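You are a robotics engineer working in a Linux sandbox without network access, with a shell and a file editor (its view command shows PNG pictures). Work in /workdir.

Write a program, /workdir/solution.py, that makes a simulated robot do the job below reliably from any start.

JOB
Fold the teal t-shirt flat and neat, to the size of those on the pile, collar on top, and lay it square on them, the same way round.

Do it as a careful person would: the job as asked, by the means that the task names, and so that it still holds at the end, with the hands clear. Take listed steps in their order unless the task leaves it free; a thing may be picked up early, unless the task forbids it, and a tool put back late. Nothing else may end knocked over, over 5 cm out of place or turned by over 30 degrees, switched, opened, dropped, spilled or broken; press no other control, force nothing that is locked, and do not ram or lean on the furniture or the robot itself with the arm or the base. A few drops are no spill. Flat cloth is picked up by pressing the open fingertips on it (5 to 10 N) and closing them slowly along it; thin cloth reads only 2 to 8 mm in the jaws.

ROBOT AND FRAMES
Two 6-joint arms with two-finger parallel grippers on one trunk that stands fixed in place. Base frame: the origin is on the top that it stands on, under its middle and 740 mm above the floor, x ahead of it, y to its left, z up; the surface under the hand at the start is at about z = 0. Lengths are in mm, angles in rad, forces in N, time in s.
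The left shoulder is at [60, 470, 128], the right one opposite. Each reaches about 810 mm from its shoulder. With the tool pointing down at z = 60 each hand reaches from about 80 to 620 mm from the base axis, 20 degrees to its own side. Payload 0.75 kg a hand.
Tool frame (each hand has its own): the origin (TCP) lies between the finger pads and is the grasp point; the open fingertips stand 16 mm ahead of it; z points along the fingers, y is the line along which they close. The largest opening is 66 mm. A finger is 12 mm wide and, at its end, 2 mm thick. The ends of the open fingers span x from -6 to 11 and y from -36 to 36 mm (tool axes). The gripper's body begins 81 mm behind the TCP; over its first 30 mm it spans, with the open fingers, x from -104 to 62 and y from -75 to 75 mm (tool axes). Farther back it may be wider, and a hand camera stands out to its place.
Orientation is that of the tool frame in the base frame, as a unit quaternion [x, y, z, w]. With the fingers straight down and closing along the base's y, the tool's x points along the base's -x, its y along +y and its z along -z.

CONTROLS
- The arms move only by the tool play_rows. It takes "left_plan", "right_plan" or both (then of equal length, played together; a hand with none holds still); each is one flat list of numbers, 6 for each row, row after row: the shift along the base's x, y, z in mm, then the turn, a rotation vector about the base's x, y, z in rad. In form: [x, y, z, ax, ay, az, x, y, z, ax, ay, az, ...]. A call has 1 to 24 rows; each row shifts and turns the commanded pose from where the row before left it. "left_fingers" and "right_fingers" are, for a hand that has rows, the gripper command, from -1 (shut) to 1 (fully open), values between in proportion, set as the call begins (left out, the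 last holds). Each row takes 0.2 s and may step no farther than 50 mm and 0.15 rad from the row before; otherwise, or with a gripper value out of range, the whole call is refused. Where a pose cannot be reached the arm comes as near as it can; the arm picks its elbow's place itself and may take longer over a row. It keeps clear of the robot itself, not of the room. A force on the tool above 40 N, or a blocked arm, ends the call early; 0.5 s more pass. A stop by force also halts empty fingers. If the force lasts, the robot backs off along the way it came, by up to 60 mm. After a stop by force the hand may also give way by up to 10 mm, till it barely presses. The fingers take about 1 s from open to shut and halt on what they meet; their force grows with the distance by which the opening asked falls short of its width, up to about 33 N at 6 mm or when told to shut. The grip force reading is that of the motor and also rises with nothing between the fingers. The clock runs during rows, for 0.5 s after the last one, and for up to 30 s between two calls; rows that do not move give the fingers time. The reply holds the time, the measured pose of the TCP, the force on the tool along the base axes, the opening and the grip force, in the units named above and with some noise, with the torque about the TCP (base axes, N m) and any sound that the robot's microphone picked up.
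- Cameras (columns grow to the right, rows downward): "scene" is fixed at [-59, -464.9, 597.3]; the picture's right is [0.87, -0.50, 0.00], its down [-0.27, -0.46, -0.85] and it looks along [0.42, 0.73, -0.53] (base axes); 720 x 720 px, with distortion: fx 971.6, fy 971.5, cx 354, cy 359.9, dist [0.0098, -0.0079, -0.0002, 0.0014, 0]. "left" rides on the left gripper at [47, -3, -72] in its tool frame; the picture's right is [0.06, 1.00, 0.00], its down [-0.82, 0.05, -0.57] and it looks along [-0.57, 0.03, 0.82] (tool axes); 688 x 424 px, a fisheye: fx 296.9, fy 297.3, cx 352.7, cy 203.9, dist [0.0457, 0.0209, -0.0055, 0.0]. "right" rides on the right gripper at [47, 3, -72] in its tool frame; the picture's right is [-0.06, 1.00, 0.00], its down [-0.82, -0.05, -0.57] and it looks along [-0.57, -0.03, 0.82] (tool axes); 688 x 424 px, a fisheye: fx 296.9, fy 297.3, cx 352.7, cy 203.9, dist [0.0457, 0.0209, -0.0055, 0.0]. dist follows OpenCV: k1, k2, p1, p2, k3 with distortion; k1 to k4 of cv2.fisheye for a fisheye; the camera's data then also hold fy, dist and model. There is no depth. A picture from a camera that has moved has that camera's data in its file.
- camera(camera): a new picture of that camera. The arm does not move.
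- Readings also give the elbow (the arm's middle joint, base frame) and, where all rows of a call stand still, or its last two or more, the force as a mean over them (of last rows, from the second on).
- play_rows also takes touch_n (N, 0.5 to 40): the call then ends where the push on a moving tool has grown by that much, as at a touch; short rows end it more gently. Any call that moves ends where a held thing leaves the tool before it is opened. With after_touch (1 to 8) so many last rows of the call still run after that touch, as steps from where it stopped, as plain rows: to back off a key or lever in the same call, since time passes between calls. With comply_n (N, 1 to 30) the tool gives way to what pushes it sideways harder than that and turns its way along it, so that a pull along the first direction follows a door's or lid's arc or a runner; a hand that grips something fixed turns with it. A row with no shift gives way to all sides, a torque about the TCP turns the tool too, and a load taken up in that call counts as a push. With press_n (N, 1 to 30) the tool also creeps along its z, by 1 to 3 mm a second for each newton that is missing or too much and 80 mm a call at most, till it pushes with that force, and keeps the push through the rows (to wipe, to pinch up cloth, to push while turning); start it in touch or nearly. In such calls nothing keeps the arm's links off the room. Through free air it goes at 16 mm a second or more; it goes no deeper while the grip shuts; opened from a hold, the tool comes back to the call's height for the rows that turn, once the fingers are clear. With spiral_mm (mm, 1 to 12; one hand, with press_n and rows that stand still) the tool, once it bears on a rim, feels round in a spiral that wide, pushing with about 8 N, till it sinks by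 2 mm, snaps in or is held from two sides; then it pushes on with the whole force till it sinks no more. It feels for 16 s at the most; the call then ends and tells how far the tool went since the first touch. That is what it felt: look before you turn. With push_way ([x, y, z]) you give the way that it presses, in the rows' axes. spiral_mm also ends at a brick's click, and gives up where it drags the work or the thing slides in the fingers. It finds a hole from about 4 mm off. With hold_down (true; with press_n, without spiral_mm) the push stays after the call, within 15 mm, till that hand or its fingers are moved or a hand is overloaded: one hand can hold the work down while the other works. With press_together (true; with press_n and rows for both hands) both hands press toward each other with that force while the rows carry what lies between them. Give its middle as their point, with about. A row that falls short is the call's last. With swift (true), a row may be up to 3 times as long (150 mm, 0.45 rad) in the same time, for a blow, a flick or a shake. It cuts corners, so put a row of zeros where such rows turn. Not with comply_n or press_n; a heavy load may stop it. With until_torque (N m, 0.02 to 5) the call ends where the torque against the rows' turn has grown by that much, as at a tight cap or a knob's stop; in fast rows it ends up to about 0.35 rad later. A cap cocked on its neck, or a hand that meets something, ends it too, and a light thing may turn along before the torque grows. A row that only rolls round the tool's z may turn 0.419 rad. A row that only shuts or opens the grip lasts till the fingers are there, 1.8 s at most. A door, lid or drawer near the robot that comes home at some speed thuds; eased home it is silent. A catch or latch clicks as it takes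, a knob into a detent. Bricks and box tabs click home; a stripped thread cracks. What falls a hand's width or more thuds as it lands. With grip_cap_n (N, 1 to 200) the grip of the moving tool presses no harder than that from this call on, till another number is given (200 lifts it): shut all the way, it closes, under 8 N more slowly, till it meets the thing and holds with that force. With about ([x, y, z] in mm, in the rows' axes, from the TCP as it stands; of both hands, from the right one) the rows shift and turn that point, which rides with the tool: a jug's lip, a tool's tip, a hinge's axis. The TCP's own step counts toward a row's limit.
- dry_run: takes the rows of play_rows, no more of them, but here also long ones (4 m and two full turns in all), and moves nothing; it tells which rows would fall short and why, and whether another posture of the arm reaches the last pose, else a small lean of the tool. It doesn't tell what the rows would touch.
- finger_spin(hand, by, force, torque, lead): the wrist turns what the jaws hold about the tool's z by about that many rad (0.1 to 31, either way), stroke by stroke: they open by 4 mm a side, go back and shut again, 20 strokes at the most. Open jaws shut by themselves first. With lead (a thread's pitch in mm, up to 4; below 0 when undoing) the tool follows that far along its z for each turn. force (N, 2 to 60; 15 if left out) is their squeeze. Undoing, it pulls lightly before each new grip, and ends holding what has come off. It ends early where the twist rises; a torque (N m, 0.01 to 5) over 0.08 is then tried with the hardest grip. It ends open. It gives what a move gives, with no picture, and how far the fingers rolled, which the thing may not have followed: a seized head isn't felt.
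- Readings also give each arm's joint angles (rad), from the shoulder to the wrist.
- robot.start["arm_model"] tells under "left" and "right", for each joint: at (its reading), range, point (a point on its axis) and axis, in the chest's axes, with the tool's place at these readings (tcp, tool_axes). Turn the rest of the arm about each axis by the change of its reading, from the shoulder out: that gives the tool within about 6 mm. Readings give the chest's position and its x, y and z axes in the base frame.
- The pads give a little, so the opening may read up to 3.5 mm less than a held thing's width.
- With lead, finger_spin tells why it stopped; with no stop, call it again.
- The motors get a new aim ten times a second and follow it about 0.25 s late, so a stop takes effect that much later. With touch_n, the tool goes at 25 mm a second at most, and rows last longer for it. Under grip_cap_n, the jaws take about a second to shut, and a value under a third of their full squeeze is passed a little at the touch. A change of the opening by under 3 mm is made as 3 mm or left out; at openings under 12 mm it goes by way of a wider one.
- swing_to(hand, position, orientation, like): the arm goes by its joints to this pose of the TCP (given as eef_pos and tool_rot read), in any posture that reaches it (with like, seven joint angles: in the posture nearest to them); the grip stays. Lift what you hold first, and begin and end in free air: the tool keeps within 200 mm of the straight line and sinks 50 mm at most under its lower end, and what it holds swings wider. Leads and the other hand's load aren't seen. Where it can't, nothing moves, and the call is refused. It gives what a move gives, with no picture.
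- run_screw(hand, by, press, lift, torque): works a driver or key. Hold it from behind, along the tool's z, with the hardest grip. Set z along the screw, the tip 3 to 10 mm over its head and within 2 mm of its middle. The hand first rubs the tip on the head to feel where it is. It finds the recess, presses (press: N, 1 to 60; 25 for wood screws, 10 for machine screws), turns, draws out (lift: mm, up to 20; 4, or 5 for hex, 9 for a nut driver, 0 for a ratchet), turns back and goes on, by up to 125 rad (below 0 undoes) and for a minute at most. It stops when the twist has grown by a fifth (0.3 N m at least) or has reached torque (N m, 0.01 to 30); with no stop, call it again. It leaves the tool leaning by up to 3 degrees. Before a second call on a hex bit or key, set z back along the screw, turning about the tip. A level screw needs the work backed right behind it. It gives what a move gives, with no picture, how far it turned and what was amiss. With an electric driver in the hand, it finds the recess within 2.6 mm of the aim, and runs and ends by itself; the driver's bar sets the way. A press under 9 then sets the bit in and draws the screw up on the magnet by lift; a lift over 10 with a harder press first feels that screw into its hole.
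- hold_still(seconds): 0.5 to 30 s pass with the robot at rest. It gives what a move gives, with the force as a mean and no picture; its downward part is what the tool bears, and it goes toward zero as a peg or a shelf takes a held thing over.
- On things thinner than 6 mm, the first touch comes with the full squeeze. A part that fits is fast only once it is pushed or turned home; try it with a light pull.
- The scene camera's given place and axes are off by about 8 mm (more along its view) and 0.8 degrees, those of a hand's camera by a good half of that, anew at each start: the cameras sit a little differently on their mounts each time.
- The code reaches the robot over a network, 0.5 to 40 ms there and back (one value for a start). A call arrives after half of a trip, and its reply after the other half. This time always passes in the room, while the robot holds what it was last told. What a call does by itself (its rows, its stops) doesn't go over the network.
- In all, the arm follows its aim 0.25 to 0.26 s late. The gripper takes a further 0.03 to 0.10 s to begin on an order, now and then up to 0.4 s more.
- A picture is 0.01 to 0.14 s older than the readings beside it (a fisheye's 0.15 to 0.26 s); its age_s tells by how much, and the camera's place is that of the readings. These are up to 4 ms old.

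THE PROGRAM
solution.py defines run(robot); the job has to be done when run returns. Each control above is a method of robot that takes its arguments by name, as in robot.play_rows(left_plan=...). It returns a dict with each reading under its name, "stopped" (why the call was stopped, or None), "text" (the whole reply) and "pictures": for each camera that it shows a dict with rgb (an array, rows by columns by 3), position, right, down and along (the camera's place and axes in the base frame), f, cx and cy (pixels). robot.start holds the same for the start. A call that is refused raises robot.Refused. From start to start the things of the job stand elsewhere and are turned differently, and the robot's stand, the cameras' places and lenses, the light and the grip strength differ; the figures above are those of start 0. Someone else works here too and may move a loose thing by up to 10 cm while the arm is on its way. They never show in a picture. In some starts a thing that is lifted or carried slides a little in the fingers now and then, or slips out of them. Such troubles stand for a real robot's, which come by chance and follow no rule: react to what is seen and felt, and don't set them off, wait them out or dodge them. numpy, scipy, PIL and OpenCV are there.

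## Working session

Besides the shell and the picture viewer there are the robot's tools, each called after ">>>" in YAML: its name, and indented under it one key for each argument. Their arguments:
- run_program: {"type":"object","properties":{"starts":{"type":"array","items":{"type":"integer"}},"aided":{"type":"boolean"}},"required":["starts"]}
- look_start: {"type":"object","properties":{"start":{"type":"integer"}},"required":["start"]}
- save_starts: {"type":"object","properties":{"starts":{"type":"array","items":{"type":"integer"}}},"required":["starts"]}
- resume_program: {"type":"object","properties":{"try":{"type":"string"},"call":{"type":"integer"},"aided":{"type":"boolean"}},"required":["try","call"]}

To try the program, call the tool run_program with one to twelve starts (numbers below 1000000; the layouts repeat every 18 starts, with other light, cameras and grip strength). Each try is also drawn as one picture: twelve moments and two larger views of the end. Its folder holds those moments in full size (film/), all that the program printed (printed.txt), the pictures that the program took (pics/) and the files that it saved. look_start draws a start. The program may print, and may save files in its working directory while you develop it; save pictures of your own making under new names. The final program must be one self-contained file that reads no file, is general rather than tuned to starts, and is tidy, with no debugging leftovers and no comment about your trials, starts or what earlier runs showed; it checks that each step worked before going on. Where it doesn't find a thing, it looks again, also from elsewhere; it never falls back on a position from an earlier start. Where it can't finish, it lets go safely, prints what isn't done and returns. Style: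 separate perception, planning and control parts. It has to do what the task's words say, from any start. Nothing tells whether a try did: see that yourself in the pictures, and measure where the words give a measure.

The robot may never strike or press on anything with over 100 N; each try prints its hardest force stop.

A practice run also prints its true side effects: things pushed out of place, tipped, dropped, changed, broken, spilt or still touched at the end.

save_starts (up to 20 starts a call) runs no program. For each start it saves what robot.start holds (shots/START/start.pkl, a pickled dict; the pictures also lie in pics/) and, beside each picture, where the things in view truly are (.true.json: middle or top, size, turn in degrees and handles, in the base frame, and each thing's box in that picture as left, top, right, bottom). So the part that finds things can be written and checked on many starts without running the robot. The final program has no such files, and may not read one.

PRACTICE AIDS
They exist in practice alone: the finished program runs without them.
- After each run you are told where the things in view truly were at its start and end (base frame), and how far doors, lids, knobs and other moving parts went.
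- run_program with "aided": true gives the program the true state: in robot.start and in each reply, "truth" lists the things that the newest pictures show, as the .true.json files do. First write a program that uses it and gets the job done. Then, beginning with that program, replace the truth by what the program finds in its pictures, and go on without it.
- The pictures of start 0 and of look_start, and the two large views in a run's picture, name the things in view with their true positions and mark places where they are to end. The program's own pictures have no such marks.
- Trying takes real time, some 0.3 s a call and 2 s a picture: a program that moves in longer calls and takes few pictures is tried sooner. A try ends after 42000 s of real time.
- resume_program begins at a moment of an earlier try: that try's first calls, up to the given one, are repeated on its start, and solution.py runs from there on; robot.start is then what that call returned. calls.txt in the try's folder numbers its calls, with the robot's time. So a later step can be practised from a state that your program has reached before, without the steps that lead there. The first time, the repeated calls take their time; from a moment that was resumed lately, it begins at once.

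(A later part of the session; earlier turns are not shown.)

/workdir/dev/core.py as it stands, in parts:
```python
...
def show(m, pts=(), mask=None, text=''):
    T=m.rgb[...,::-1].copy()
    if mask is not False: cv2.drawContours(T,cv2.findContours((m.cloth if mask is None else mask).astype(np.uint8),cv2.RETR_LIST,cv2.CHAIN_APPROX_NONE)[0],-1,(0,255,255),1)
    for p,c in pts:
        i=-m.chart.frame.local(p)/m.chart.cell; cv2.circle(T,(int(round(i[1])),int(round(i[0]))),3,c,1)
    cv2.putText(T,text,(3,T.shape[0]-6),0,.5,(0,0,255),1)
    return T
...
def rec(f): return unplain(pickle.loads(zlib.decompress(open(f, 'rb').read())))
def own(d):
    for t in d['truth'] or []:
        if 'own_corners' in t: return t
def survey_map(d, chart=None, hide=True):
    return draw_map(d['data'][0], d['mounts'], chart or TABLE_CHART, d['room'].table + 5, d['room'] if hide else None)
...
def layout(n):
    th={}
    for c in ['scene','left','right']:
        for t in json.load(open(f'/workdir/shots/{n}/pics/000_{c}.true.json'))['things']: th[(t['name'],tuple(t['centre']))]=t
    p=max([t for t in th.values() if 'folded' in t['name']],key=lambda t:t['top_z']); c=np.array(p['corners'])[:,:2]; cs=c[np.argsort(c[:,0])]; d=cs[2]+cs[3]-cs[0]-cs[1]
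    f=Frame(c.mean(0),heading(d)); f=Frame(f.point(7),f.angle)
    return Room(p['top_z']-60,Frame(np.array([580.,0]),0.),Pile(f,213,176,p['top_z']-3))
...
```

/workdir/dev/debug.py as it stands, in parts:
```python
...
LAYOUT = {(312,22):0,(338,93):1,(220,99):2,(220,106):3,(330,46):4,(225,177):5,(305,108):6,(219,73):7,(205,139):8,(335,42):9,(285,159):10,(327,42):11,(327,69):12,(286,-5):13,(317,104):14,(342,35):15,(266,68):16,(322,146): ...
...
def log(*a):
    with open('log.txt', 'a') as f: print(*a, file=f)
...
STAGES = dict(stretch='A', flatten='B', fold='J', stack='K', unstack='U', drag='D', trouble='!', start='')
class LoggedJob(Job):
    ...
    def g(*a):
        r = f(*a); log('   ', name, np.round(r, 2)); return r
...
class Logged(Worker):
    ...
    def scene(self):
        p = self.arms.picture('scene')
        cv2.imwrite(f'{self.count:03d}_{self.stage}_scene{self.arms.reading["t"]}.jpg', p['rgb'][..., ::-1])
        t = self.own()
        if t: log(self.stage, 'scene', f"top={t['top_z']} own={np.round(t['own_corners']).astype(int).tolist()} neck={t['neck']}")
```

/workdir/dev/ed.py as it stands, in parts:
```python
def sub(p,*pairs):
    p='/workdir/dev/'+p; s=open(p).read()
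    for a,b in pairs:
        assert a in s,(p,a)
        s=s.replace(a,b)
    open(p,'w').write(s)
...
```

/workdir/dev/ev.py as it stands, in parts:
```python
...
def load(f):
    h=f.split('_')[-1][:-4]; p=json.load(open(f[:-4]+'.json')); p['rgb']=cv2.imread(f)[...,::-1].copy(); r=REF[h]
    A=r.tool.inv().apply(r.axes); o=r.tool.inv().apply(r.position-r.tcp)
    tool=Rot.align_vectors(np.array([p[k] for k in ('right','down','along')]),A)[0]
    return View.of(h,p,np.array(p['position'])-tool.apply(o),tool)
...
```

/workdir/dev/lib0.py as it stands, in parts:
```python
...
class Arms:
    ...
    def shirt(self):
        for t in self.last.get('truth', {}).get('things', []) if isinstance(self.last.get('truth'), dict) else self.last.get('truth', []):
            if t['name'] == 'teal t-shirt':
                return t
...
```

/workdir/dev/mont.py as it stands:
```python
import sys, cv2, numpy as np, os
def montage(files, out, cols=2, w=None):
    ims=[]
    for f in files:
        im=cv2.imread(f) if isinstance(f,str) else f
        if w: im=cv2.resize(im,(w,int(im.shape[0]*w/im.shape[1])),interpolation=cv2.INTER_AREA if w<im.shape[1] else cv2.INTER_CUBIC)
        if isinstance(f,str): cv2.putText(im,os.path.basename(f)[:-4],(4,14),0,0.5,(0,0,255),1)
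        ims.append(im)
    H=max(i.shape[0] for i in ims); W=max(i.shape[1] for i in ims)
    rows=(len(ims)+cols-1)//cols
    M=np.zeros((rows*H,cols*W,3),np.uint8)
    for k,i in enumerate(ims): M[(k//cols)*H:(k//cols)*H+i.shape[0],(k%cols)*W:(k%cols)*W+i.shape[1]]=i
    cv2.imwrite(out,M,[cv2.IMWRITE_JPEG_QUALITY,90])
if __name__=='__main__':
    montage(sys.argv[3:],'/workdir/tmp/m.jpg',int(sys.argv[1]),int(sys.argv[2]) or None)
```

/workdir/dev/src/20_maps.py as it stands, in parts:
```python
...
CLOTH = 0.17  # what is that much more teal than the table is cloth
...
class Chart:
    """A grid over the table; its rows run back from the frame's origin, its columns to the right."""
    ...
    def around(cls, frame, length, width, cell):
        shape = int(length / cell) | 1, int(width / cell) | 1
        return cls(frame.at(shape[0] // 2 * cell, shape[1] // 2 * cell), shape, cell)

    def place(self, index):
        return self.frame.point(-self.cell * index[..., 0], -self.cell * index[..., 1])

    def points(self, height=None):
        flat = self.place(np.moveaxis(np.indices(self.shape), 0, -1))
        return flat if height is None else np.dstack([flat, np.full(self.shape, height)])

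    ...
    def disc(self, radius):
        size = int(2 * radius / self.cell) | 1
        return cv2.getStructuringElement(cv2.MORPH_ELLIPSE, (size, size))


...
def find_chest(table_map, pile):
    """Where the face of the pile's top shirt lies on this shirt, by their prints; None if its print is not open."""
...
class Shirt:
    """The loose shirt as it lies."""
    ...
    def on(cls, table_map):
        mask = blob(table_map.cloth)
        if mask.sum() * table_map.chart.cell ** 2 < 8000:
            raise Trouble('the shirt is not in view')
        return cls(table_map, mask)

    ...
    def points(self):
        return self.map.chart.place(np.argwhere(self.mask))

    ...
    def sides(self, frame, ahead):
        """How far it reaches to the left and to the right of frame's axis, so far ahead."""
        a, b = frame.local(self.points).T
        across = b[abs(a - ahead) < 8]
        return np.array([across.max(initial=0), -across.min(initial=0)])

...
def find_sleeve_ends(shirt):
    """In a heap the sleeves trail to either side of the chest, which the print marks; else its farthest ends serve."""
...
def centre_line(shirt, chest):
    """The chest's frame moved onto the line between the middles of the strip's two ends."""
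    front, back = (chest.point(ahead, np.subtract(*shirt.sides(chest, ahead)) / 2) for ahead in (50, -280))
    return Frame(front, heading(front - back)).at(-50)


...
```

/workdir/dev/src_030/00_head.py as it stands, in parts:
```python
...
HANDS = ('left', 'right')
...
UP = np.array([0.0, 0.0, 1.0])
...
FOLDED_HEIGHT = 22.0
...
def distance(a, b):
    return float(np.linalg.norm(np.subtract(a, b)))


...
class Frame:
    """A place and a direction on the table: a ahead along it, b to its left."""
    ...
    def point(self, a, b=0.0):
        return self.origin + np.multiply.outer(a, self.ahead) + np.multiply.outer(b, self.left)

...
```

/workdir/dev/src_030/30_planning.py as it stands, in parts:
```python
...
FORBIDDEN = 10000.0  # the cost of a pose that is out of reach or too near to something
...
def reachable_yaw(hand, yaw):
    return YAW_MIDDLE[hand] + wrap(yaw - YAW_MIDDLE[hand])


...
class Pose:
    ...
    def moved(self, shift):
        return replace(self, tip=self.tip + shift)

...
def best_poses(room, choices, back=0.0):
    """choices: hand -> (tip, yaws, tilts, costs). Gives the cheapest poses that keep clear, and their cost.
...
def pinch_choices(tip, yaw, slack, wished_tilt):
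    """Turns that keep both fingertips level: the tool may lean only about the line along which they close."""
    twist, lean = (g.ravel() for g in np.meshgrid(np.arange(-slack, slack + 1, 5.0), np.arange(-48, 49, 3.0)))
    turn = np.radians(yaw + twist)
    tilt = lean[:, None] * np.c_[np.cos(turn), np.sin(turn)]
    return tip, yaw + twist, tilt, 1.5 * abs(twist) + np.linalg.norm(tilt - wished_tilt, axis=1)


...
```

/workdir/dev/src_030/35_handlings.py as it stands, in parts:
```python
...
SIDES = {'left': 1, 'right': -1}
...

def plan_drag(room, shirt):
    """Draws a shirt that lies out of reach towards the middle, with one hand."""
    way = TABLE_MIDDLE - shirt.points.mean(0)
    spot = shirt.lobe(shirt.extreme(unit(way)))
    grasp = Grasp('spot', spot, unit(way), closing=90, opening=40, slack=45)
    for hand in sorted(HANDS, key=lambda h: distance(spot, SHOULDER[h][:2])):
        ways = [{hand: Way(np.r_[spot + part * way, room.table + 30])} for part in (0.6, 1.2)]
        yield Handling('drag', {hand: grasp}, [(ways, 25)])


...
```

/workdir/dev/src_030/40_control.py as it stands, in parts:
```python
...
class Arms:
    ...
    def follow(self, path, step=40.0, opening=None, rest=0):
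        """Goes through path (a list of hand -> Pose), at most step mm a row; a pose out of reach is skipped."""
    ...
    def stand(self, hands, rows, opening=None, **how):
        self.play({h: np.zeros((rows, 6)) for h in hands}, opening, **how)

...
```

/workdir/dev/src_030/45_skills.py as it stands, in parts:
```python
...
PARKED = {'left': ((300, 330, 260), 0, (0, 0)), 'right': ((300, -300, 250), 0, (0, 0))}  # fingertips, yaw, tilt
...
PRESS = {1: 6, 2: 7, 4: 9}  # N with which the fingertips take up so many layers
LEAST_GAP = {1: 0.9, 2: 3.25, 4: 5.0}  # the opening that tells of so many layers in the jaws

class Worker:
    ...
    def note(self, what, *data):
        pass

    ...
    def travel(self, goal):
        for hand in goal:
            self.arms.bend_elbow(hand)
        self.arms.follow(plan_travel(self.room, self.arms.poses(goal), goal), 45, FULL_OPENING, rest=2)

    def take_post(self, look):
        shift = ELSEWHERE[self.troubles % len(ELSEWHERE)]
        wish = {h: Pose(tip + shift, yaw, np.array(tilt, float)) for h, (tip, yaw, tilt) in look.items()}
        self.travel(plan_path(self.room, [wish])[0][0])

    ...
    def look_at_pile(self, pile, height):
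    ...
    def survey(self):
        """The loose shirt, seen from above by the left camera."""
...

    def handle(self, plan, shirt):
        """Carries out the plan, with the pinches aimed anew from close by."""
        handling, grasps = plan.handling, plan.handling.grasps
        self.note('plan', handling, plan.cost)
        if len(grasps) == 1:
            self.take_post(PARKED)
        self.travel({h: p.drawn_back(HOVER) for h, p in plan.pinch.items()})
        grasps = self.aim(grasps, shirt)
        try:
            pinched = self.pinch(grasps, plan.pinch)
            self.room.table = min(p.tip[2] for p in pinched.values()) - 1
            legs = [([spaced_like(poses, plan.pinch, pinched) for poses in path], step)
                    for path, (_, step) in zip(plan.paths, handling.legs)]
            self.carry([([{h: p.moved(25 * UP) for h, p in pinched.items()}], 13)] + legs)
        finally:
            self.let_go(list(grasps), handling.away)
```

View /workdir/tmp/m.jpg

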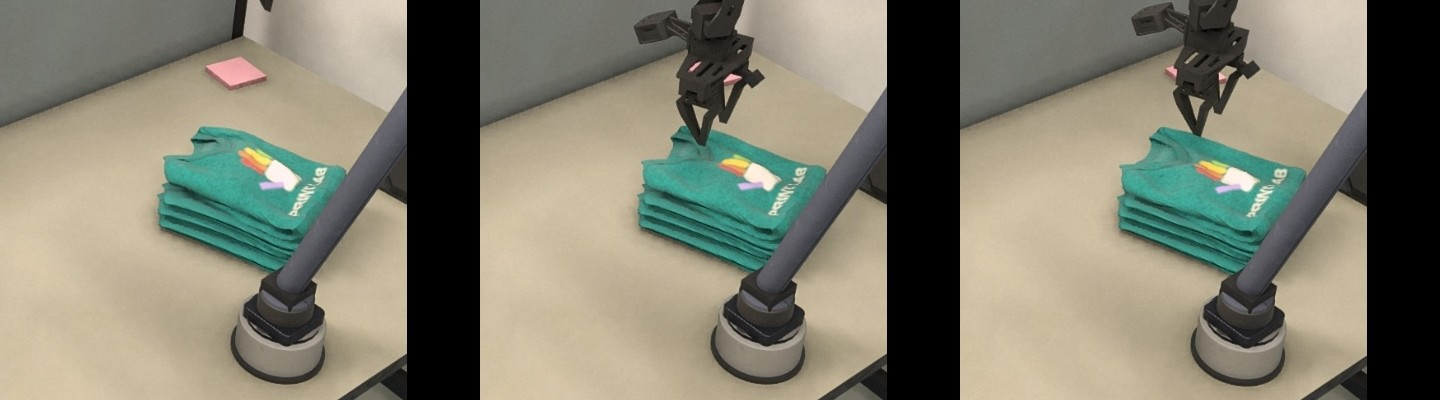

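```bash
cd /workdir/dev; python3 - <<'E'
from ed import *
sub('src/35_handlings.py',("def plan_drag(",'''def plan_pats(room, hand, frame, spots, height):
    """Poses that press with both fingertips in line with frame; spots that are out of reach are left out."""
    yaw = reachable_yaw(hand, frame.angle - 90 * SIDES[hand])
    options = [best_poses(room, {hand: pinch_choices(np.r_[frame.point(*spot), height], yaw, 10, np.zeros(2))})
               for spot in spots]
    return [poses for poses, cost in options if cost < FORBIDDEN]


def plan_creasing(room, shirt, chest):
    """Pats along both side folds of the strip."""
    strip = centre_line(shirt, chest)
    lane = shirt.sides(chest, -room.pile.length / 2).mean() - 16
    spots = [(a, side * lane) for side in (1, -1) for a in (40, -95, -230)[::side]]
    return plan_pats(room, 'left', strip, spots, room.table + 18)


def plan_smoothing(room, chest):
    """Pats along both sides and the middle of the shirt on the pile."""
    lane = room.pile.width / 2 - 30
    spots = [(a, b) for a in (-60, 40) for b in (lane, -lane, 0)]
    return plan_pats(room, 'right', chest, spots, room.pile.top + FOLDED_HEIGHT)


def plan_drag('''))
sub('src/45_skills.py',("    def handle(",'''    def pat(self, pats, opening):
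        """Presses the cloth flat at each of these poses."""
        self.take_post(PARKED)
        self.travel({h: p.moved(45 * UP) for h, p in pats[0].items()})
        for poses in pats:
            above = {h: p.moved(45 * UP) for h, p in poses.items()}
            try:
                self.arms.follow([above], 35, opening)
                self.arms.follow([poses], 20)
                self.arms.stand(list(poses), 6, press_n=PAT, push_way=[0, 0, -1])
                self.note('pressed', poses)
            finally:
                self.arms.follow([above], 25)

    def handle('''),("LEAST_GAP = {","PAT = 8  # N\nLEAST_GAP = {"))
E
cat > e22.py <<'E'

MOST_STEPS = 11
ORDER = [0, 1, 3, 4, 5, 6, 7, 9, 12, 13, 15, 16]
class Job22(LoggedJob):
    def top(self):
        W = self.worker; W.scene(); t = W.own()
        return t and round(t['top_z'] - self.room.table)
    def work_on_shirt(self):
        W = self.worker
        W.stage = dict(stretch='B', flatten='J', fold='K').get(self.history[-1], 'A')
        if self.history[-1] == 'fold' and self.crease:
            W.stage = 'C'; shirt = W.survey(); chest = find_chest(shirt.map, self.room.pile); h = W.own()['top_z'] - self.room.table
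            pats = plan_creasing(self.room, shirt, chest)
            W.pat(pats, 64); self.out += ['strip', len(pats), round(h), self.top()]
        super().work_on_shirt()
    def check_stack(self):
        W = self.worker; W.stage = 'Z'; W.legs = 0
        pile = self.room.pile; self.out += ['stack', self.top()]
        chest = find_chest(W.look_at_pile(pile, pile.top + FOLDED_HEIGHT), pile)
        W.stage = 'Y'; pats = plan_smoothing(self.room, chest)
        W.pat(pats, 46); self.out += [self.top()]
        W.look_at_pile(pile, pile.top + FOLDED_HEIGHT); self.out += [self.top(), len(pats)]
        self.missing = None
def run(robot):
    global FLARE
    W = Logged(robot); W.scenes = 'K3'
    k = 1
    if W.own():
        n = LAYOUT[min(LAYOUT, key=lambda q: distance(q, W.own()['centre'][:2]))]
        k = ORDER.index(n) if n in ORDER else 0
    FLARE = (10, 10, 6)[k % 3]
    job = Job22(W); job.out = []; job.crease = k % 3 > 0
    log('variant', FLARE, k % 3)
    job.run()
    print(FLARE, ''.join(STAGES[d] for d in job.history), *job.out)
E
./build.sh e22.py; python3 fake2.py 9 | tail -5; python3 - <<'E'
exec(open('/workdir/dev/core.py').read())
for n in range(18):
    r=layout(n); P=plan_smoothing(r,r.pile.frame); print(n,len(P),[int(np.linalg.norm(p['right'].tilt)) for p in P],end=' | ')
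E
python3 pick.py 0 1 3 4 5 6 7 9 12 13 15 16
```

```text
Done.
10 ABJK strip 6 70 70 stack 70 70 70 6
9 t 294.0 cpu 41
0 6 [0, 24, 12, 0, 9, 0] | 1 6 [0, 9, 0, 0, 0, 0] | 2 6 [0, 18, 5, 0, 2, 0] | 3 6 [0, 18, 2, 0, 21, 5] | 4 6 [0, 21, 6, 0, 0, 0] | 5 6 [0, 0, 0, 0, 0, 0] | 6 6 [23, 5, 0, 0, 0, 0] | 7 6 [0, 21, 9, 0, 0, 0] | 8 6 [9, 9, 0, 0, 0, 0] | 9 6 [0, 15, 0, 0, 21, 9] | 10 6 [0, 21, 9, 0, 0, 0] | 11 6 [0, 9, 0, 0, 9, 0] | 12 6 [0, 9, 0, 0, 12, 0] | 13 6 [0, 21, 6, 0, 18, 6] | 14 6 [0, 18, 3, 0, 0, 0] | 15 6 [0, 12, 0, 0, 18, 6] | 16 6 [0, 24, 9, 0, 21, 6] | 17 6 [0, 3, 0, 0, 0, 0] | [424332, 294535, 21027, 485446, 582647, 209526, 158587, 852003, 900408, 749713, 471219, 531520]
```

>>> run_program:
  starts: [424332,294535,21027,485446,582647,209526,158587,852003,900408,749713,471219,531520]
  aided: true

```text
start 424332: the program ran to its end; ended at 302 s after 154 calls; force stops 0; side effects: none; picture: runs/032_start424332/film.png
truly, at the start (base frame, mm): teal t-shirt middle [312.0, 22.0, 24.0], its own corners (two of the hem, then the upper outer ends) [[281.0, 36.0, 1.0], [272.0, 12.0, 1.0], [329.0, -67.0, 1.0], [214.0, 90.0, 1.0]], the middle of its top edge [322.0, 68.0, 1.0], 25% lying open; folded teal t-shirt middle [137.0, -228.0, 49.0]; folded teal t-shirt middle [143.0, -226.0, 29.0]; folded teal t-shirt middle [135.0, -223.0, 9.0]; lint roller middle [503.0, 508.0, 25.0], turned -78.0 degrees
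truly, at the end (base frame, mm): teal t-shirt middle [125.0, -228.0, 63.0], its own corners (two of the hem, then the upper outer ends) [[211.0, -157.0, 65.0], [248.0, -272.0, 58.0], [151.0, -175.0, 64.0], [196.0, -240.0, 59.0]], the middle of its top edge [218.0, -179.0, 68.0], 27% lying open; folded teal t-shirt middle [134.0, -229.0, 43.0]; folded teal t-shirt middle [142.0, -227.0, 26.0]; folded teal t-shirt middle [135.0, -223.0, 8.0]; sticky notes middle [565.0, -501.0, 5.0], turned -95.0 degrees
Done.
10 ABJK stack 92 83 83 6

start 294535: the program ran to its end; ended at 359 s after 189 calls; force stops 0; side effects: none; picture: runs/032_start294535/film.png
truly, at the start (base frame, mm): teal t-shirt middle [338.0, 93.0, 20.0], its own corners (two of the hem, then the upper outer ends) [[315.0, 118.0, -3.0], [298.0, 100.0, -3.0], [320.0, 5.0, -4.0], [275.0, 194.0, -4.0]], the middle of its top edge [366.0, 133.0, -3.0], 25% lying open; folded teal t-shirt middle [158.0, -179.0, 44.0]; folded teal t-shirt middle [164.0, -180.0, 24.0]; folded teal t-shirt middle [157.0, -175.0, 5.0]; lint roller middle [554.0, 510.0, 21.0], turned -86.0 degrees
truly, at the end (base frame, mm): teal t-shirt middle [146.0, -169.0, 56.0], its own corners (two of the hem, then the upper outer ends) [[247.0, -145.0, 57.0], [254.0, -201.0, 54.0], [157.0, -117.0, 56.0], [201.0, -217.0, 58.0]], the middle of its top edge [252.0, -154.0, 60.0], 24% lying open; folded teal t-shirt middle [153.0, -180.0, 38.0]; folded teal t-shirt middle [162.0, -180.0, 21.0]; folded teal t-shirt middle [156.0, -175.0, 4.0]; sticky notes middle [489.0, -498.0, 0.0], turned -103.0 degrees
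Done.
10 ABJK strip 6 40 32 stack 95 83 83 6

start 21027: the program ran to its end; ended at 353 s after 187 calls; force stops 0; side effects: none; picture: runs/032_start21027/film.png
truly, at the start (base frame, mm): teal t-shirt middle [220.0, 105.0, 19.0], its own corners (two of the hem, then the upper outer ends) [[186.0, 105.0, -4.0], [188.0, 80.0, -4.0], [274.0, 33.0, -5.0], [102.0, 125.0, -5.0]], the middle of its top edge [209.0, 152.0, -4.0], 25% lying open; folded teal t-shirt middle [153.0, -257.0, 43.0]; folded teal t-shirt middle [159.0, -260.0, 23.0]; folded teal t-shirt middle [155.0, -252.0, 4.0]
truly, at the end (base frame, mm): teal t-shirt middle [143.0, -252.0, 57.0], its own corners (two of the hem, then the upper outer ends) [[252.0, -277.0, 57.0], [208.0, -330.0, 59.0], [191.0, -212.0, 56.0], [184.0, -276.0, 50.0]], the middle of its top edge [250.0, -286.0, 61.0], 26% lying open; folded teal t-shirt middle [149.0, -255.0, 37.0]; folded teal t-shirt middle [156.0, -259.0, 20.0]; folded teal t-shirt middle [154.0, -252.0, 3.0]; lint roller middle [439.0, 562.0, 20.0], turned -75.0 degrees; sticky notes middle [560.0, -441.0, -1.0], turned -92.0 degrees
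Done.
6 ABJK strip 6 23 23 stack 89 81 81 6

start 485446: the program ran to its end; ended at 300 s after 155 calls; force stops 0; side effects: none; picture: runs/032_start485446/film.png
truly, at the start (base frame, mm): teal t-shirt middle [330.0, 46.0, 23.0], its own corners (two of the hem, then the upper outer ends) [[301.0, 64.0, -1.0], [290.0, 41.0, -1.0], [338.0, -44.0, -1.0], [241.0, 125.0, -1.0]], the middle of its top edge [346.0, 91.0, -1.0], 25% lying open; folded teal t-shirt middle [182.0, -222.0, 47.0]; folded teal t-shirt middle [188.0, -221.0, 27.0]; folded teal t-shirt middle [181.0, -218.0, 7.0]
truly, at the end (base frame, mm): teal t-shirt middle [170.0, -219.0, 60.0], its own corners (two of the hem, then the upper outer ends) [[253.0, -157.0, 57.0], [263.0, -219.0, 63.0], [229.0, -173.0, 62.0], [234.0, -255.0, 59.0]], the middle of its top edge [273.0, -180.0, 58.0], 25% lying open; folded teal t-shirt middle [180.0, -223.0, 41.0]; folded teal t-shirt middle [187.0, -222.0, 24.0]; folded teal t-shirt middle [181.0, -218.0, 6.0]; sticky notes middle [448.0, -517.0, 3.0], turned -108.0 degrees; lint roller middle [597.0, 482.0, 23.0], turned -91.0 degrees
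Done.
10 ABJK stack 90 74 74 6

start 582647: the program ran to its end; ended at 363 s after 188 calls; force stops 0; side effects: none; picture: runs/032_start582647/film.png
truly, at the start (base frame, mm): teal t-shirt middle [225.0, 177.0, 17.0], its own corners (two of the hem, then the upper outer ends) [[192.0, 184.0, -6.0], [188.0, 159.0, -6.0], [261.0, 93.0, -7.0], [116.0, 224.0, -7.0]], the middle of its top edge [226.0, 224.0, -7.0], 25% lying open; sticky notes middle [551.0, -374.0, -3.0], turned -94.0 degrees; lint roller middle [471.0, 633.0, 18.0], turned -77.0 degrees; folded teal t-shirt middle [213.0, -156.0, 41.0]; folded teal t-shirt middle [218.0, -153.0, 21.0]; folded teal t-shirt middle [210.0, -153.0, 2.0]
truly, at the end (base frame, mm): teal t-shirt middle [206.0, -160.0, 56.0], its own corners (two of the hem, then the upper outer ends) [[262.0, -63.0, 54.0], [317.0, -140.0, 54.0], [202.0, -111.0, 57.0], [270.0, -172.0, 52.0]], the middle of its top edge [293.0, -102.0, 53.0], 24% lying open; folded teal t-shirt middle [212.0, -157.0, 36.0]; folded teal t-shirt middle [218.0, -154.0, 19.0]; folded teal t-shirt middle [210.0, -153.0, 1.0]; sticky notes middle [551.0, -374.0, -3.0], turned -94.0 degrees; lint roller middle [471.0, 633.0, 18.0], turned -77.0 degrees
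Done.
10 ABJK strip 6 30 20 stack 99 84 84 6

start 209526: the program ran to its end; ended at 356 s after 187 calls; force stops 0; side effects: none; picture: runs/032_start209526/film.png
truly, at the start (base frame, mm): teal t-shirt middle [305.0, 108.0, 24.0], its own corners (two of the hem, then the upper outer ends) [[279.0, 130.0, 1.0], [264.0, 110.0, 1.0], [297.0, 18.0, 0.0], [230.0, 201.0, 0.0]], the middle of its top edge [327.0, 150.0, 1.0], 25% lying open; sticky notes middle [507.0, -427.0, 4.0], turned -98.0 degrees; lint roller middle [494.0, 583.0, 25.0], turned -81.0 degrees; notebook middle [727.0, -374.0, 6.0], turned -174.0 degrees; folded teal t-shirt middle [103.0, -166.0, 48.0]
truly, at the end (base frame, mm): teal t-shirt middle [90.0, -166.0, 61.0], its own corners (two of the hem, then the upper outer ends) [[191.0, -107.0, 61.0], [184.0, -198.0, 63.0], [135.0, -121.0, 65.0], [130.0, -191.0, 60.0]], the middle of its top edge [198.0, -154.0, 60.0], 25% lying open; folded teal t-shirt middle [100.0, -166.0, 42.0]; folded teal t-shirt middle [108.0, -166.0, 25.0]; folded teal t-shirt middle [102.0, -161.0, 8.0]; sticky notes middle [507.0, -427.0, 4.0], turned -98.0 degrees
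Done.
6 ABJK strip 6 25 25 stack 93 82 82 6

start 158587: the program ran to its end; ended at 476 s after 209 calls; force stops 1, the hardest at 40 N; side effects: none; picture: runs/032_start158587/film.png
truly, at the start (base frame, mm): teal t-shirt middle [219.0, 73.0, 22.0], its own corners (two of the hem, then the upper outer ends) [[196.0, 98.0, -2.0], [179.0, 79.0, -2.0], [201.0, -16.0, -2.0], [156.0, 173.0, -2.0]], the middle of its top edge [247.0, 112.0, -2.0], 25% lying open; lint roller middle [472.0, 559.0, 22.0], turned -78.0 degrees; folded teal t-shirt middle [202.0, -238.0, 46.0]; folded teal t-shirt middle [208.0, -238.0, 26.0]; folded teal t-shirt middle [201.0, -233.0, 6.0]
truly, at the end (base frame, mm): teal t-shirt middle [407.0, 106.0, 4.0], its own corners (two of the hem, then the upper outer ends) [[293.0, -80.0, 8.0], [450.0, -140.0, 2.0], [368.0, 156.0, 19.0], [268.0, 238.0, 4.0]], the middle of its top edge [482.0, 306.0, 2.0], 54% lying open; folded teal t-shirt middle [202.0, -238.0, 46.0]; folded teal t-shirt middle [208.0, -238.0, 26.0]; folded teal t-shirt middle [201.0, -233.0, 6.0]; sticky notes middle [534.0, -449.0, 2.0], turned -95.0 degrees; lint roller middle [472.0, 559.0, 22.0], turned -78.0 degrees
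Trouble: a move was stopped: stopped in row 6 (right hand): the force on the tool passed its limit at 40 N (the readings are from after the stop); the commanded pose is now the measured one
Trouble: no edge where one should be
Trouble: no edge where one should be
Trouble: no edge where one should be
Not done: the shirt is not folded and on the pile.
10 !ABB!BJ!!A

start 852003: the program ran to its end; ended at 359 s after 188 calls; force stops 0; side effects: none; picture: runs/032_start852003/film.png
truly, at the start (base frame, mm): teal t-shirt middle [335.0, 42.0, 25.0], its own corners (two of the hem, then the upper outer ends) [[303.0, 54.0, 1.0], [296.0, 30.0, 1.0], [359.0, -45.0, 1.0], [233.0, 103.0, 1.0]], the middle of its top edge [342.0, 89.0, 1.0], 25% lying open; folded teal t-shirt middle [85.0, -235.0, 49.0]; folded teal t-shirt middle [91.0, -238.0, 29.0]; folded teal t-shirt middle [87.0, -231.0, 9.0]; lint roller middle [595.0, 490.0, 25.0], turned -91.0 degrees
truly, at the end (base frame, mm): teal t-shirt middle [73.0, -234.0, 65.0], its own corners (two of the hem, then the upper outer ends) [[170.0, -265.0, 62.0], [153.0, -292.0, 64.0], [123.0, -200.0, 70.0], [111.0, -262.0, 60.0]], the middle of its top edge [172.0, -280.0, 64.0], 24% lying open; folded teal t-shirt middle [83.0, -235.0, 45.0]; folded teal t-shirt middle [90.0, -238.0, 27.0]; folded teal t-shirt middle [86.0, -231.0, 9.0]; sticky notes middle [442.0, -509.0, 5.0], turned -108.0 degrees
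Done.
10 ABJK strip 6 31 24 stack 97 84 84 6

start 900408: the program ran to its end; ended at 354 s after 190 calls; force stops 0; side effects: none; picture: runs/032_start900408/film.png
truly, at the start (base frame, mm): teal t-shirt middle [327.0, 69.0, 19.0], its own corners (two of the hem, then the upper outer ends) [[304.0, 94.0, -4.0], [287.0, 75.0, -4.0], [311.0, -20.0, -5.0], [261.0, 168.0, -5.0]], the middle of its top edge [354.0, 109.0, -4.0], 25% lying open; folded teal t-shirt middle [131.0, -211.0, 43.0]; folded teal t-shirt middle [136.0, -214.0, 23.0]; folded teal t-shirt middle [132.0, -207.0, 4.0]
truly, at the end (base frame, mm): teal t-shirt middle [115.0, -209.0, 57.0], its own corners (two of the hem, then the upper outer ends) [[233.0, -220.0, 65.0], [187.0, -303.0, 59.0], [157.0, -162.0, 62.0], [126.0, -276.0, 56.0]], the middle of its top edge [217.0, -232.0, 71.0], 25% lying open; folded teal t-shirt middle [128.0, -211.0, 37.0]; folded teal t-shirt middle [135.0, -214.0, 20.0]; folded teal t-shirt middle [132.0, -207.0, 3.0]; sticky notes middle [418.0, -502.0, -1.0], turned -108.0 degrees; lint roller middle [582.0, 495.0, 20.0], turned -91.0 degrees
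Done.
6 ABJK strip 6 27 26 stack 95 84 84 6

start 749713: the program ran to its end; ended at 294 s after 155 calls; force stops 0; side effects: none; picture: runs/032_start749713/film.png
truly, at the start (base frame, mm): teal t-shirt middle [286.0, -5.0, 24.0], its own corners (two of the hem, then the upper outer ends) [[261.0, 18.0, 1.0], [245.0, -2.0, 1.0], [275.0, -95.0, 0.0], [215.0, 90.0, 0.0]], the middle of its top edge [310.0, 36.0, 1.0], 25% lying open; folded teal t-shirt middle [135.0, -244.0, 48.0]; folded teal t-shirt middle [141.0, -246.0, 28.0]; folded teal t-shirt middle [136.0, -239.0, 9.0]; lint roller middle [591.0, 396.0, 25.0], turned -93.0 degrees
truly, at the end (base frame, mm): teal t-shirt middle [124.0, -239.0, 62.0], its own corners (two of the hem, then the upper outer ends) [[246.0, -219.0, 65.0], [179.0, -294.0, 71.0], [173.0, -192.0, 63.0], [149.0, -281.0, 60.0]], the middle of its top edge [231.0, -259.0, 60.0], 24% lying open; folded teal t-shirt middle [133.0, -243.0, 42.0]; folded teal t-shirt middle [140.0, -246.0, 25.0]; folded teal t-shirt middle [136.0, -239.0, 8.0]; lint roller middle [591.0, 396.0, 25.0], turned -93.0 degrees; sticky notes middle [394.0, -594.0, 4.0], turned -110.0 degrees
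Done.
10 ABJK stack 90 80 80 6

start 471219: the program ran to its end; ended at 345 s after 186 calls; force stops 0; side effects: none; picture: runs/032_start471219/film.png
truly, at the start (base frame, mm): teal t-shirt middle [342.0, 35.0, 22.0], its own corners (two of the hem, then the upper outer ends) [[313.0, 53.0, -1.0], [302.0, 30.0, -1.0], [350.0, -55.0, -2.0], [253.0, 114.0, -2.0]], the middle of its top edge [358.0, 80.0, -1.0], 25% lying open; folded teal t-shirt middle [95.0, -226.0, 46.0]; folded teal t-shirt middle [100.0, -229.0, 26.0]; folded teal t-shirt middle [97.0, -221.0, 7.0]; lint roller middle [570.0, 469.0, 23.0], turned -87.0 degrees
truly, at the end (base frame, mm): teal t-shirt middle [82.0, -221.0, 59.0], its own corners (two of the hem, then the upper outer ends) [[187.0, -239.0, 61.0], [155.0, -294.0, 62.0], [126.0, -176.0, 62.0], [129.0, -243.0, 52.0]], the middle of its top edge [184.0, -262.0, 58.0], 25% lying open; folded teal t-shirt middle [88.0, -224.0, 40.0]; folded teal t-shirt middle [96.0, -228.0, 23.0]; folded teal t-shirt middle [94.0, -220.0, 6.0]; sticky notes middle [475.0, -536.0, 2.0], turned -104.0 degrees
Done.
10 ABJK strip 6 22 21 stack 89 77 77 6

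start 531520: the program ran to its end; ended at 341 s after 186 calls; force stops 0; side effects: none; picture: runs/032_start531520/film.png
truly, at the start (base frame, mm): teal t-shirt middle [266.0, 68.0, 23.0], its own corners (two of the hem, then the upper outer ends) [[236.0, 85.0, -1.0], [225.0, 62.0, -1.0], [275.0, -22.0, -1.0], [175.0, 145.0, -1.0]], the middle of its top edge [280.0, 113.0, -1.0], 25% lying open; folded teal t-shirt middle [154.0, -261.0, 47.0]; folded teal t-shirt middle [160.0, -263.0, 27.0]; folded teal t-shirt middle [154.0, -257.0, 7.0]; lint roller middle [551.0, 468.0, 24.0], turned -86.0 degrees
truly, at the end (base frame, mm): teal t-shirt middle [138.0, -260.0, 61.0], its own corners (two of the hem, then the upper outer ends) [[240.0, -270.0, 66.0], [228.0, -306.0, 61.0], [164.0, -202.0, 63.0], [179.0, -257.0, 56.0]], the middle of its top edge [250.0, -275.0, 66.0], 25% lying open; folded teal t-shirt middle [145.0, -261.0, 41.0]; folded teal t-shirt middle [155.0, -263.0, 24.0]; folded teal t-shirt middle [152.0, -256.0, 6.0]; lint roller middle [551.0, 468.0, 24.0], turned -86.0 degrees; sticky notes middle [487.0, -540.0, 3.0], turned -103.0 degrees
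Done.
6 ABJK strip 6 25 24 stack 90 87 87 6
```

```bash
cd /workdir/runs/032_start158587; ls *.pkl | tr '\n' ' '; echo; grep -v ' at t=' log.txt | cut -c1-230 | head -60; python3 - <<'E'
import pickle,numpy as np
np.set_printoptions(suppress=True,precision=2,linewidth=200)
f=open('moves.pkl','rb')
for i in range(7):
    s,k,r=pickle.load(f)
    print(len(k.get('right_plan',[]))//6,r['t'],'L',r['left_eef_pos'],r['left_force'],'R',r['right_eef_pos'],r['right_joint angles'],r['right_force'],bool(r.get('stopped')))
E
```

```text
001__first.pkl 002__pile.pkl 003_A_survey.pkl 004_A_aim.pkl 005_A_survey.pkl 006_A_aim.pkl 007_B_survey.pkl 008_B_aim.pkl 009_J_survey.pkl 010_B_aim.pkl 011_J_survey.pkl 012_J_aim.pkl 013_A_survey.pkl 014_B_aim.pkl 015_J_survey.pkl 016_J_aim.pkl 017_K_pile.pkl 018_K_survey.pkl 019_J_aim.pkl 020_A_survey.pkl 021_J_aim.pkl 022_A_survey.pkl 023_A_aim.pkl moves.pkl 
variant 10 0
 first t=14.3 w=26
 pile t=27.2 w=62
A survey t=37.2 w=77 open=0.25 top=67.0 own=[[196, 98, -2], [179, 79, -2], [201, -16, -2], [156, 173, -2]] neck=[247.0, 112.0, -2.0]
A plan t=37.2 w=84 stretch cost 335 end [array([470., 325.,  35.]), array([ 470., -125.,   35.])]
A aim t=49.1 w=96 shift=[-10.  -1.  -1.   4.] differs=[5.2 3.4]
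A pressed t=53.2 w=182 | l [94 49  0] e=[-1.9 -2.   1.4] yaw=-170 tilt=[-20  -4] g=43.3 F=[ 1  0 12] | r [243 -18   0] e=[0.9 2.4 0.4] yaw=10 tilt=[0 1] g=42.9 F=[1 0 9]
A shut t=59.7 w=411 | l [94 49  0] e=[-2.8 -2.2  1.3] yaw=-170 tilt=[-21  -5] g=5.9 F=[-1  0  8] | r [243 -18   0] e=[-1.1  4.5  0. ] yaw=10 tilt=[0 1] g=3.9 F=[0 2 8]
A survey t=91.4 w=1165 open=0.31 top=56.0 own=[[38, 28, 7], [94, 74, -2], [239, -51, 5], [322, 138, -2]] neck=[316.0, -67.0, -2.0]
A plan t=91.4 w=1169 stretch cost 220 end [array([470., 325.,  34.]), array([ 470., -125.,   34.])]
A aim t=103.2 w=1407 shift=[-3.  0.  4.  5.] differs=[1.  1.2]
A pressed t=107.2 w=1500 | l [303 141  -1] e=[ 1.9 -2.  -0.1] yaw=-170 tilt=[ 0 -1] g=42.5 F=[-1  2 11] | r [121  10  -1] e=[-0.9  2.1  3.9] yaw=10 tilt=[-6  0] g=42.5 F=[0 0 6]
A shut t=110.0 w=1570 | l [303 141  -1] e=[ 1.8 -3.8  0.1] yaw=-170 tilt=[ 1 -1] g=3.1 F=[ 2 -3  8] | r [121  10  -1] e=[-0.8  1.7  1. ] yaw=10 tilt=[-6 -1] g=3.1 F=[ 0 -1  7]
B survey t=138.1 w=1749 open=0.51 top=43.0 own=[[349, 29, 16], [438, -100, -1], [310, -48, -2], [472, 346, 8]] neck=[297.0, 166.0, -2.0]
B plan t=138.1 w=1754 flatten cost 753 end [array([161., 316.,   8.]), array([87., 41.,  8.])]
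B aim t=149.6 w=1764 shift=[-1.  2.  0.  5.] differs=[0.5 1.7]
B pressed t=153.7 w=1793 | l [343 243  -2] e=[ 1.  -0.6  1.2] yaw=40 tilt=[0 0] g=32.4 F=[-1  1 10] | r [303 -46  -2] e=[0.4 1.5 0.6] yaw=130 tilt=[1 1] g=32.8 F=[ 0  0 11]
B shut t=156.0 w=1839 | l [343 243  -2] e=[ 1.7 -1.1  1.2] yaw=40 tilt=[1 0] g=2.3 F=[1 0 8] | r [303 -46  -2] e=[1.1 2.8 0.7] yaw=130 tilt=[1 1] g=2.3 F=[2 2 9]
J survey t=186.4 w=2170 open=0.77 top=28.0 own=[[505, 208, -2], [406, -37, 2], [80, 32, 2], [298, 378, -2]] neck=[152.0, 259.0, -2.0]
J plan t=186.4 w=2174 flatten cost 800 end [array([163., 308.,   8.]), array([97., 14.,  8.])]
B aim t=195.5 w=2183 shift=[0. 0. 1. 5.] differs=[0.6 0.5]
B pressed t=199.3 w=2215 | l [506 233  -2] e=[ 1.7 -0.5  3.1] yaw=-66 tilt=[ 3 -5] g=33.1 F=[-4  2 11] | r [399 -43  -2] e=[2.6 3.3 1.1] yaw=24 tilt=[1 1] g=32.8 F=[1 0 8]
B shut t=201.7 w=2260 | l [506 233  -2] e=[-0.7 -4.8  3.2] yaw=-66 tilt=[ 3 -6] g=2.0 F=[-1  0  8] | r [399 -43  -2] e=[-2.8  7.9  1.6] yaw=24 tilt=[1 1] g=2.3 F=[0 1 9]
J survey t=231.1 w=2638 open=0.87 top=29.0 own=[[158, 292, 6], [70, 31, -1], [388, -108, -1], [500, 265, -2]] neck=[520.0, 61.0, 7.0]
J plan t=231.1 w=2643 fold cost 551 end [array([492.,  51.,  14.]), array([138.,  20.,  14.])]
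J aim t=244.7 w=2654 shift=[-3.  4.  1.  2.] differs=[1.9 0.6]
A survey t=260.7 w=2670 open=0.87 top=29.0 own=[[158, 292, 6], [70, 31, -1], [388, -108, -1], [500, 265, -2]] neck=[520.0, 61.0, 7.0]
A plan t=260.7 w=2673 flatten cost 1004 end [array([163., 310.,   8.]), array([97., 12.,  8.])]
B aim t=270.2 w=2681 shift=[0. 1. 6. 3.] differs=[0.7 1.9]
   !! B 271.4 right hand out of reach, appro row 3 (row 3: the arm would meet the robot's body; short by 8.0 mm and 0.0 rad)
B pressed t=274.0 w=2711 | l [157 310  -2] e=[-1.4 -0.9  3.1] yaw=29 tilt=[-21 -12] g=33.1 F=[1 0 3] | r [76 13 -2] e=[-0.2  3.   4.3] yaw=119 tilt=[-21  37] g=32.8 F=[ 0 -6  9]
B shut t=276.6 w=2738 | l [157 310  -2] e=[-1.8 -1.4  1.8] yaw=30 tilt=[-21 -12] g=1.6 F=[0 1 9] | r [76 13 -2] e=[2.9 4.5 4.3] yaw=119 tilt=[-20  38] g=2.0 F=[ 0 -3  8]
J survey t=308.2 w=2925 open=0.89 top=28.0 own=[[167, 294, 1], [80, 30, -2], [342, -91, -1], [479, 259, -2]] neck=[524.0, 47.0, 6.0]
J plan t=308.2 w=2931 fold cost 592 end [array([505.,  52.,  15.]), array([124.,  19.,  15.])]
J aim t=322.6 w=2942 shift=[-1.  5.  1.  3.] differs=[1.3 0.9]
J pressed t=326.6 w=2964 | l [465 -26  -1] e=[0.3 0.5 2.4] yaw=-198 tilt=[21 -7] g=42.1 F=[ 4 -7  8] | r [117  85  -1] e=[-0.1  2.5 -2.7] yaw=-18 tilt=[0 1] g=54.2 F=[0 2 9]
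J shut t=333.2 w=3056 | l [465 -26  -1] e=[2.6 0.7 2.3] yaw=-197 tilt=[21 -7] g=3.1 F=[ 4 -5 10] | r [117  85  -1] e=[-0.2  3.6 -3. ] yaw=-18 tilt=[0 1] g=5.5 F=[0 2 9]
K pile t=363.2 w=3256
K survey t=373.5 w=3268 open=0.42 top=32.0 own=[[97, 113, -2], [116, 52, 0], [427, 120, 5], [394, 47, -2]] neck=[522.0, 119.0, 12.0]
    strip_error 1.17
K plan t=373.5 w=3274 fold cost 483 end [array([503.,  84.,  11.]), array([122.,  51.,  11.])]
J aim t=387.0 w=3286 shift=[-3.  2.  0. 12.] differs=[4.6 1.4]
A survey t=402.2 w=3298 open=0.42 top=32.0 own=[[97, 113, -2], [116, 52, 0], [427, 120, 5], [394, 47, -2]] neck=[522.0, 119.0, 12.0]
A plan t=402.2 w=3303 fold cost 493 end [array([504.,  83.,  11.]), array([120.,  50.,  11.])]
J aim t=415.6 w=3312 shift=[-3.  0.  0. 11.] differs=[3.5 1.5]
A survey t=430.9 w=3323 open=0.42 top=32.0 own=[[97, 113, -2], [116, 52, 0], [427, 120, 5], [394, 47, -2]] neck=[522.0, 119.0, 12.0]
A plan t=430.9 w=3328 stretch cost 250 end [array([450., 315.,  30.]), array([ 450., -135.,   30.])]
A aim t=443.3 w=3336 shift=[-8. -2.  3.  8.] differs=[8.5 1.3]
A pressed t=447.4 w=3351 | l [503 133  -5] e=[ 1.7 -1.8  4.3] yaw=-170 tilt=[7 0] g=42.5 F=[ 3 -2  7] | r [112   5  -5] e=[-1.2  0.2  1.3] yaw=10 tilt=[-6  0] g=43.3 F=[0 1 9]
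A shut t=453.9 w=3386 | l [503 133  -5] e=[ 0.4 -6.9  4.8] yaw=-170 tilt=[ 8 -1] g=4.3 F=[ 1 -3  8] | r [112   5  -5] e=[-3.   0.6  1.5] yaw=10 tilt=[-6  0] g=2.7 F=[0 3 9]
0 0.0 L [409.7, 361.2, 252.3] [-0.5, -0.6, -0.9] R [347.9, -58.3, 223.4] [0.96, 0.592, 0.0, 0.714, 0.002, 1.855, 0.956] [-0.1, -2.3, -0.5] False
16 4.5 L [163.9, 171.2, 350.7] [-1.7, 4.7, -6.0] R [128.1, -230.4, 354.2] [0.962, -0.278, 0.0, 1.499, 0.464, 1.995, 1.145] [2.0, 3.5, 3.7] False
11 7.8 L [325.1, 139.3, 345.7] [-4.2, 5.7, -4.8] R [338.0, -242.8, 303.3] [0.635, 0.122, 0.0, 1.171, 0.098, 1.976, 0.663] [-5.6, -2.9, -4.2] False
11 11.0 L [200.0, 37.5, 244.5] [-1.2, 1.9, 1.5] R [203.0, -329.9, 235.3] [0.508, -0.246, 0.0, 1.909, 0.288, 1.951, 0.209] [4.9, 3.1, 2.2] False
11 14.3 L [215.0, 284.0, 297.6] [1.4, -1.2, 0.1] R [225.0, -70.8, 286.8] [1.07, 0.408, 0.0, 0.826, 0.265, 2.037, 1.173] [-4.9, -8.2, -6.5] False
11 22.6 L [308.5, 324.5, 278.5] [1.2, -1.2, 3.2] R [177.3, -248.0, 180.3] [0.906, -0.138, 0.0, 1.941, 0.227, 1.663, 0.681] [4.1, 4.8, 1.3] False
7 24.9 L [311.1, 323.0, 274.4] [0.9, 0.8, 3.0] R [237.9, -232.0, 186.9] [0.799, 0.014, 0.0, 1.742, 0.195, 1.716, 0.59] [-3.2, -3.7, -1.2] False
```

View /workdir/runs/032_start158587/film.png

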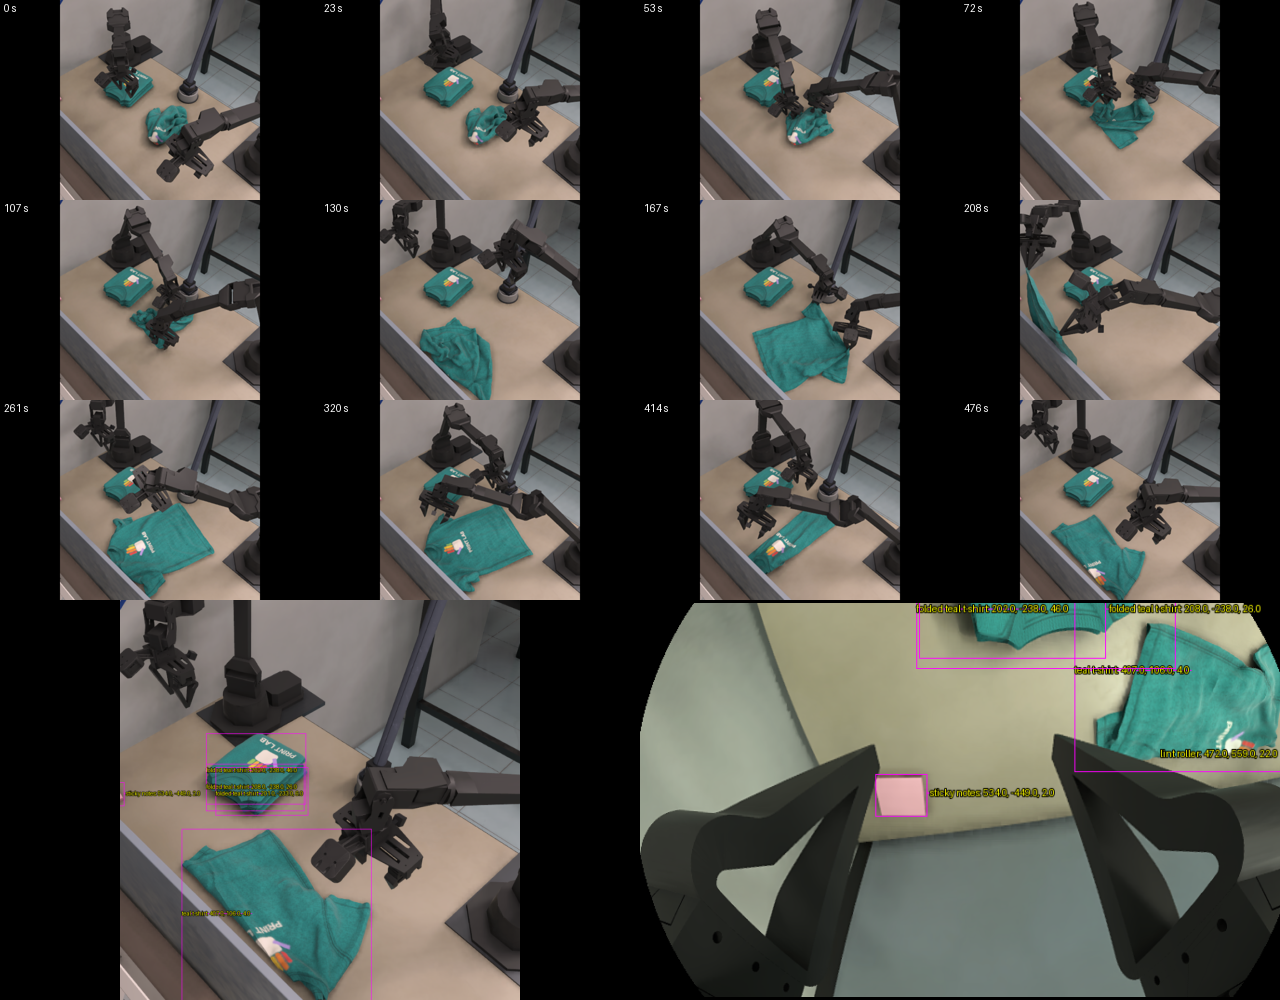

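```bash
cd /workdir/dev; cat > t56.py <<'E'
exec(open('/workdir/dev/core.py').read())
D='/workdir/runs/032_start158587/'; ims=[]
d=rec(D+'003_A_survey.pkl'); m=survey_map(d); s=Shirt.on(m); t=own(d)
ink=cv2.morphologyEx(s.mask.astype(np.uint8), cv2.MORPH_CLOSE, m.chart.disc(5)) & (m.teal < CLOTH) > 0
z=survey_map(d,Chart.around(Frame(s.points.mean(0),0.),360,360,1.))
ims.append(show(z,[(p,(255,0,255)) for p in m.chart.place(np.argwhere(ink))[::4]]+[(e,(0,0,255)) for e in find_sleeve_ends(s)]+[(np.array(c[:2]),(255,0,0)) for c in t['own_corners'][2:]]))
print(d['mounts']['left'].tint,ink.sum()*4,s.area)
for a,b in (('011_J_survey','012_J_aim'),('018_K_survey','019_J_aim')):
    d=rec(D+a+'.pkl'); x=rec(D+b+'.pkl'); close,grasps,shifts,_=x['data']
    ims.append(show(survey_map(d,Chart.around(Frame(np.array([310,100.]),0.),560,560,1.5)),[(g.point,(0,0,255)) for g in grasps.values()]))
    for h in HANDS: g=grasps[h]; ims.append(show(close[h],[(g.point+k*g.outward+min(shifts,key=np.linalg.norm),(0,0,255)) for k in (-22,0,22)]))
montage(ims,'/workdir/tmp/m.jpg',4,360)
E
python3 t56.py
```

```text
-0.03513513505458832 100 35128.0
```

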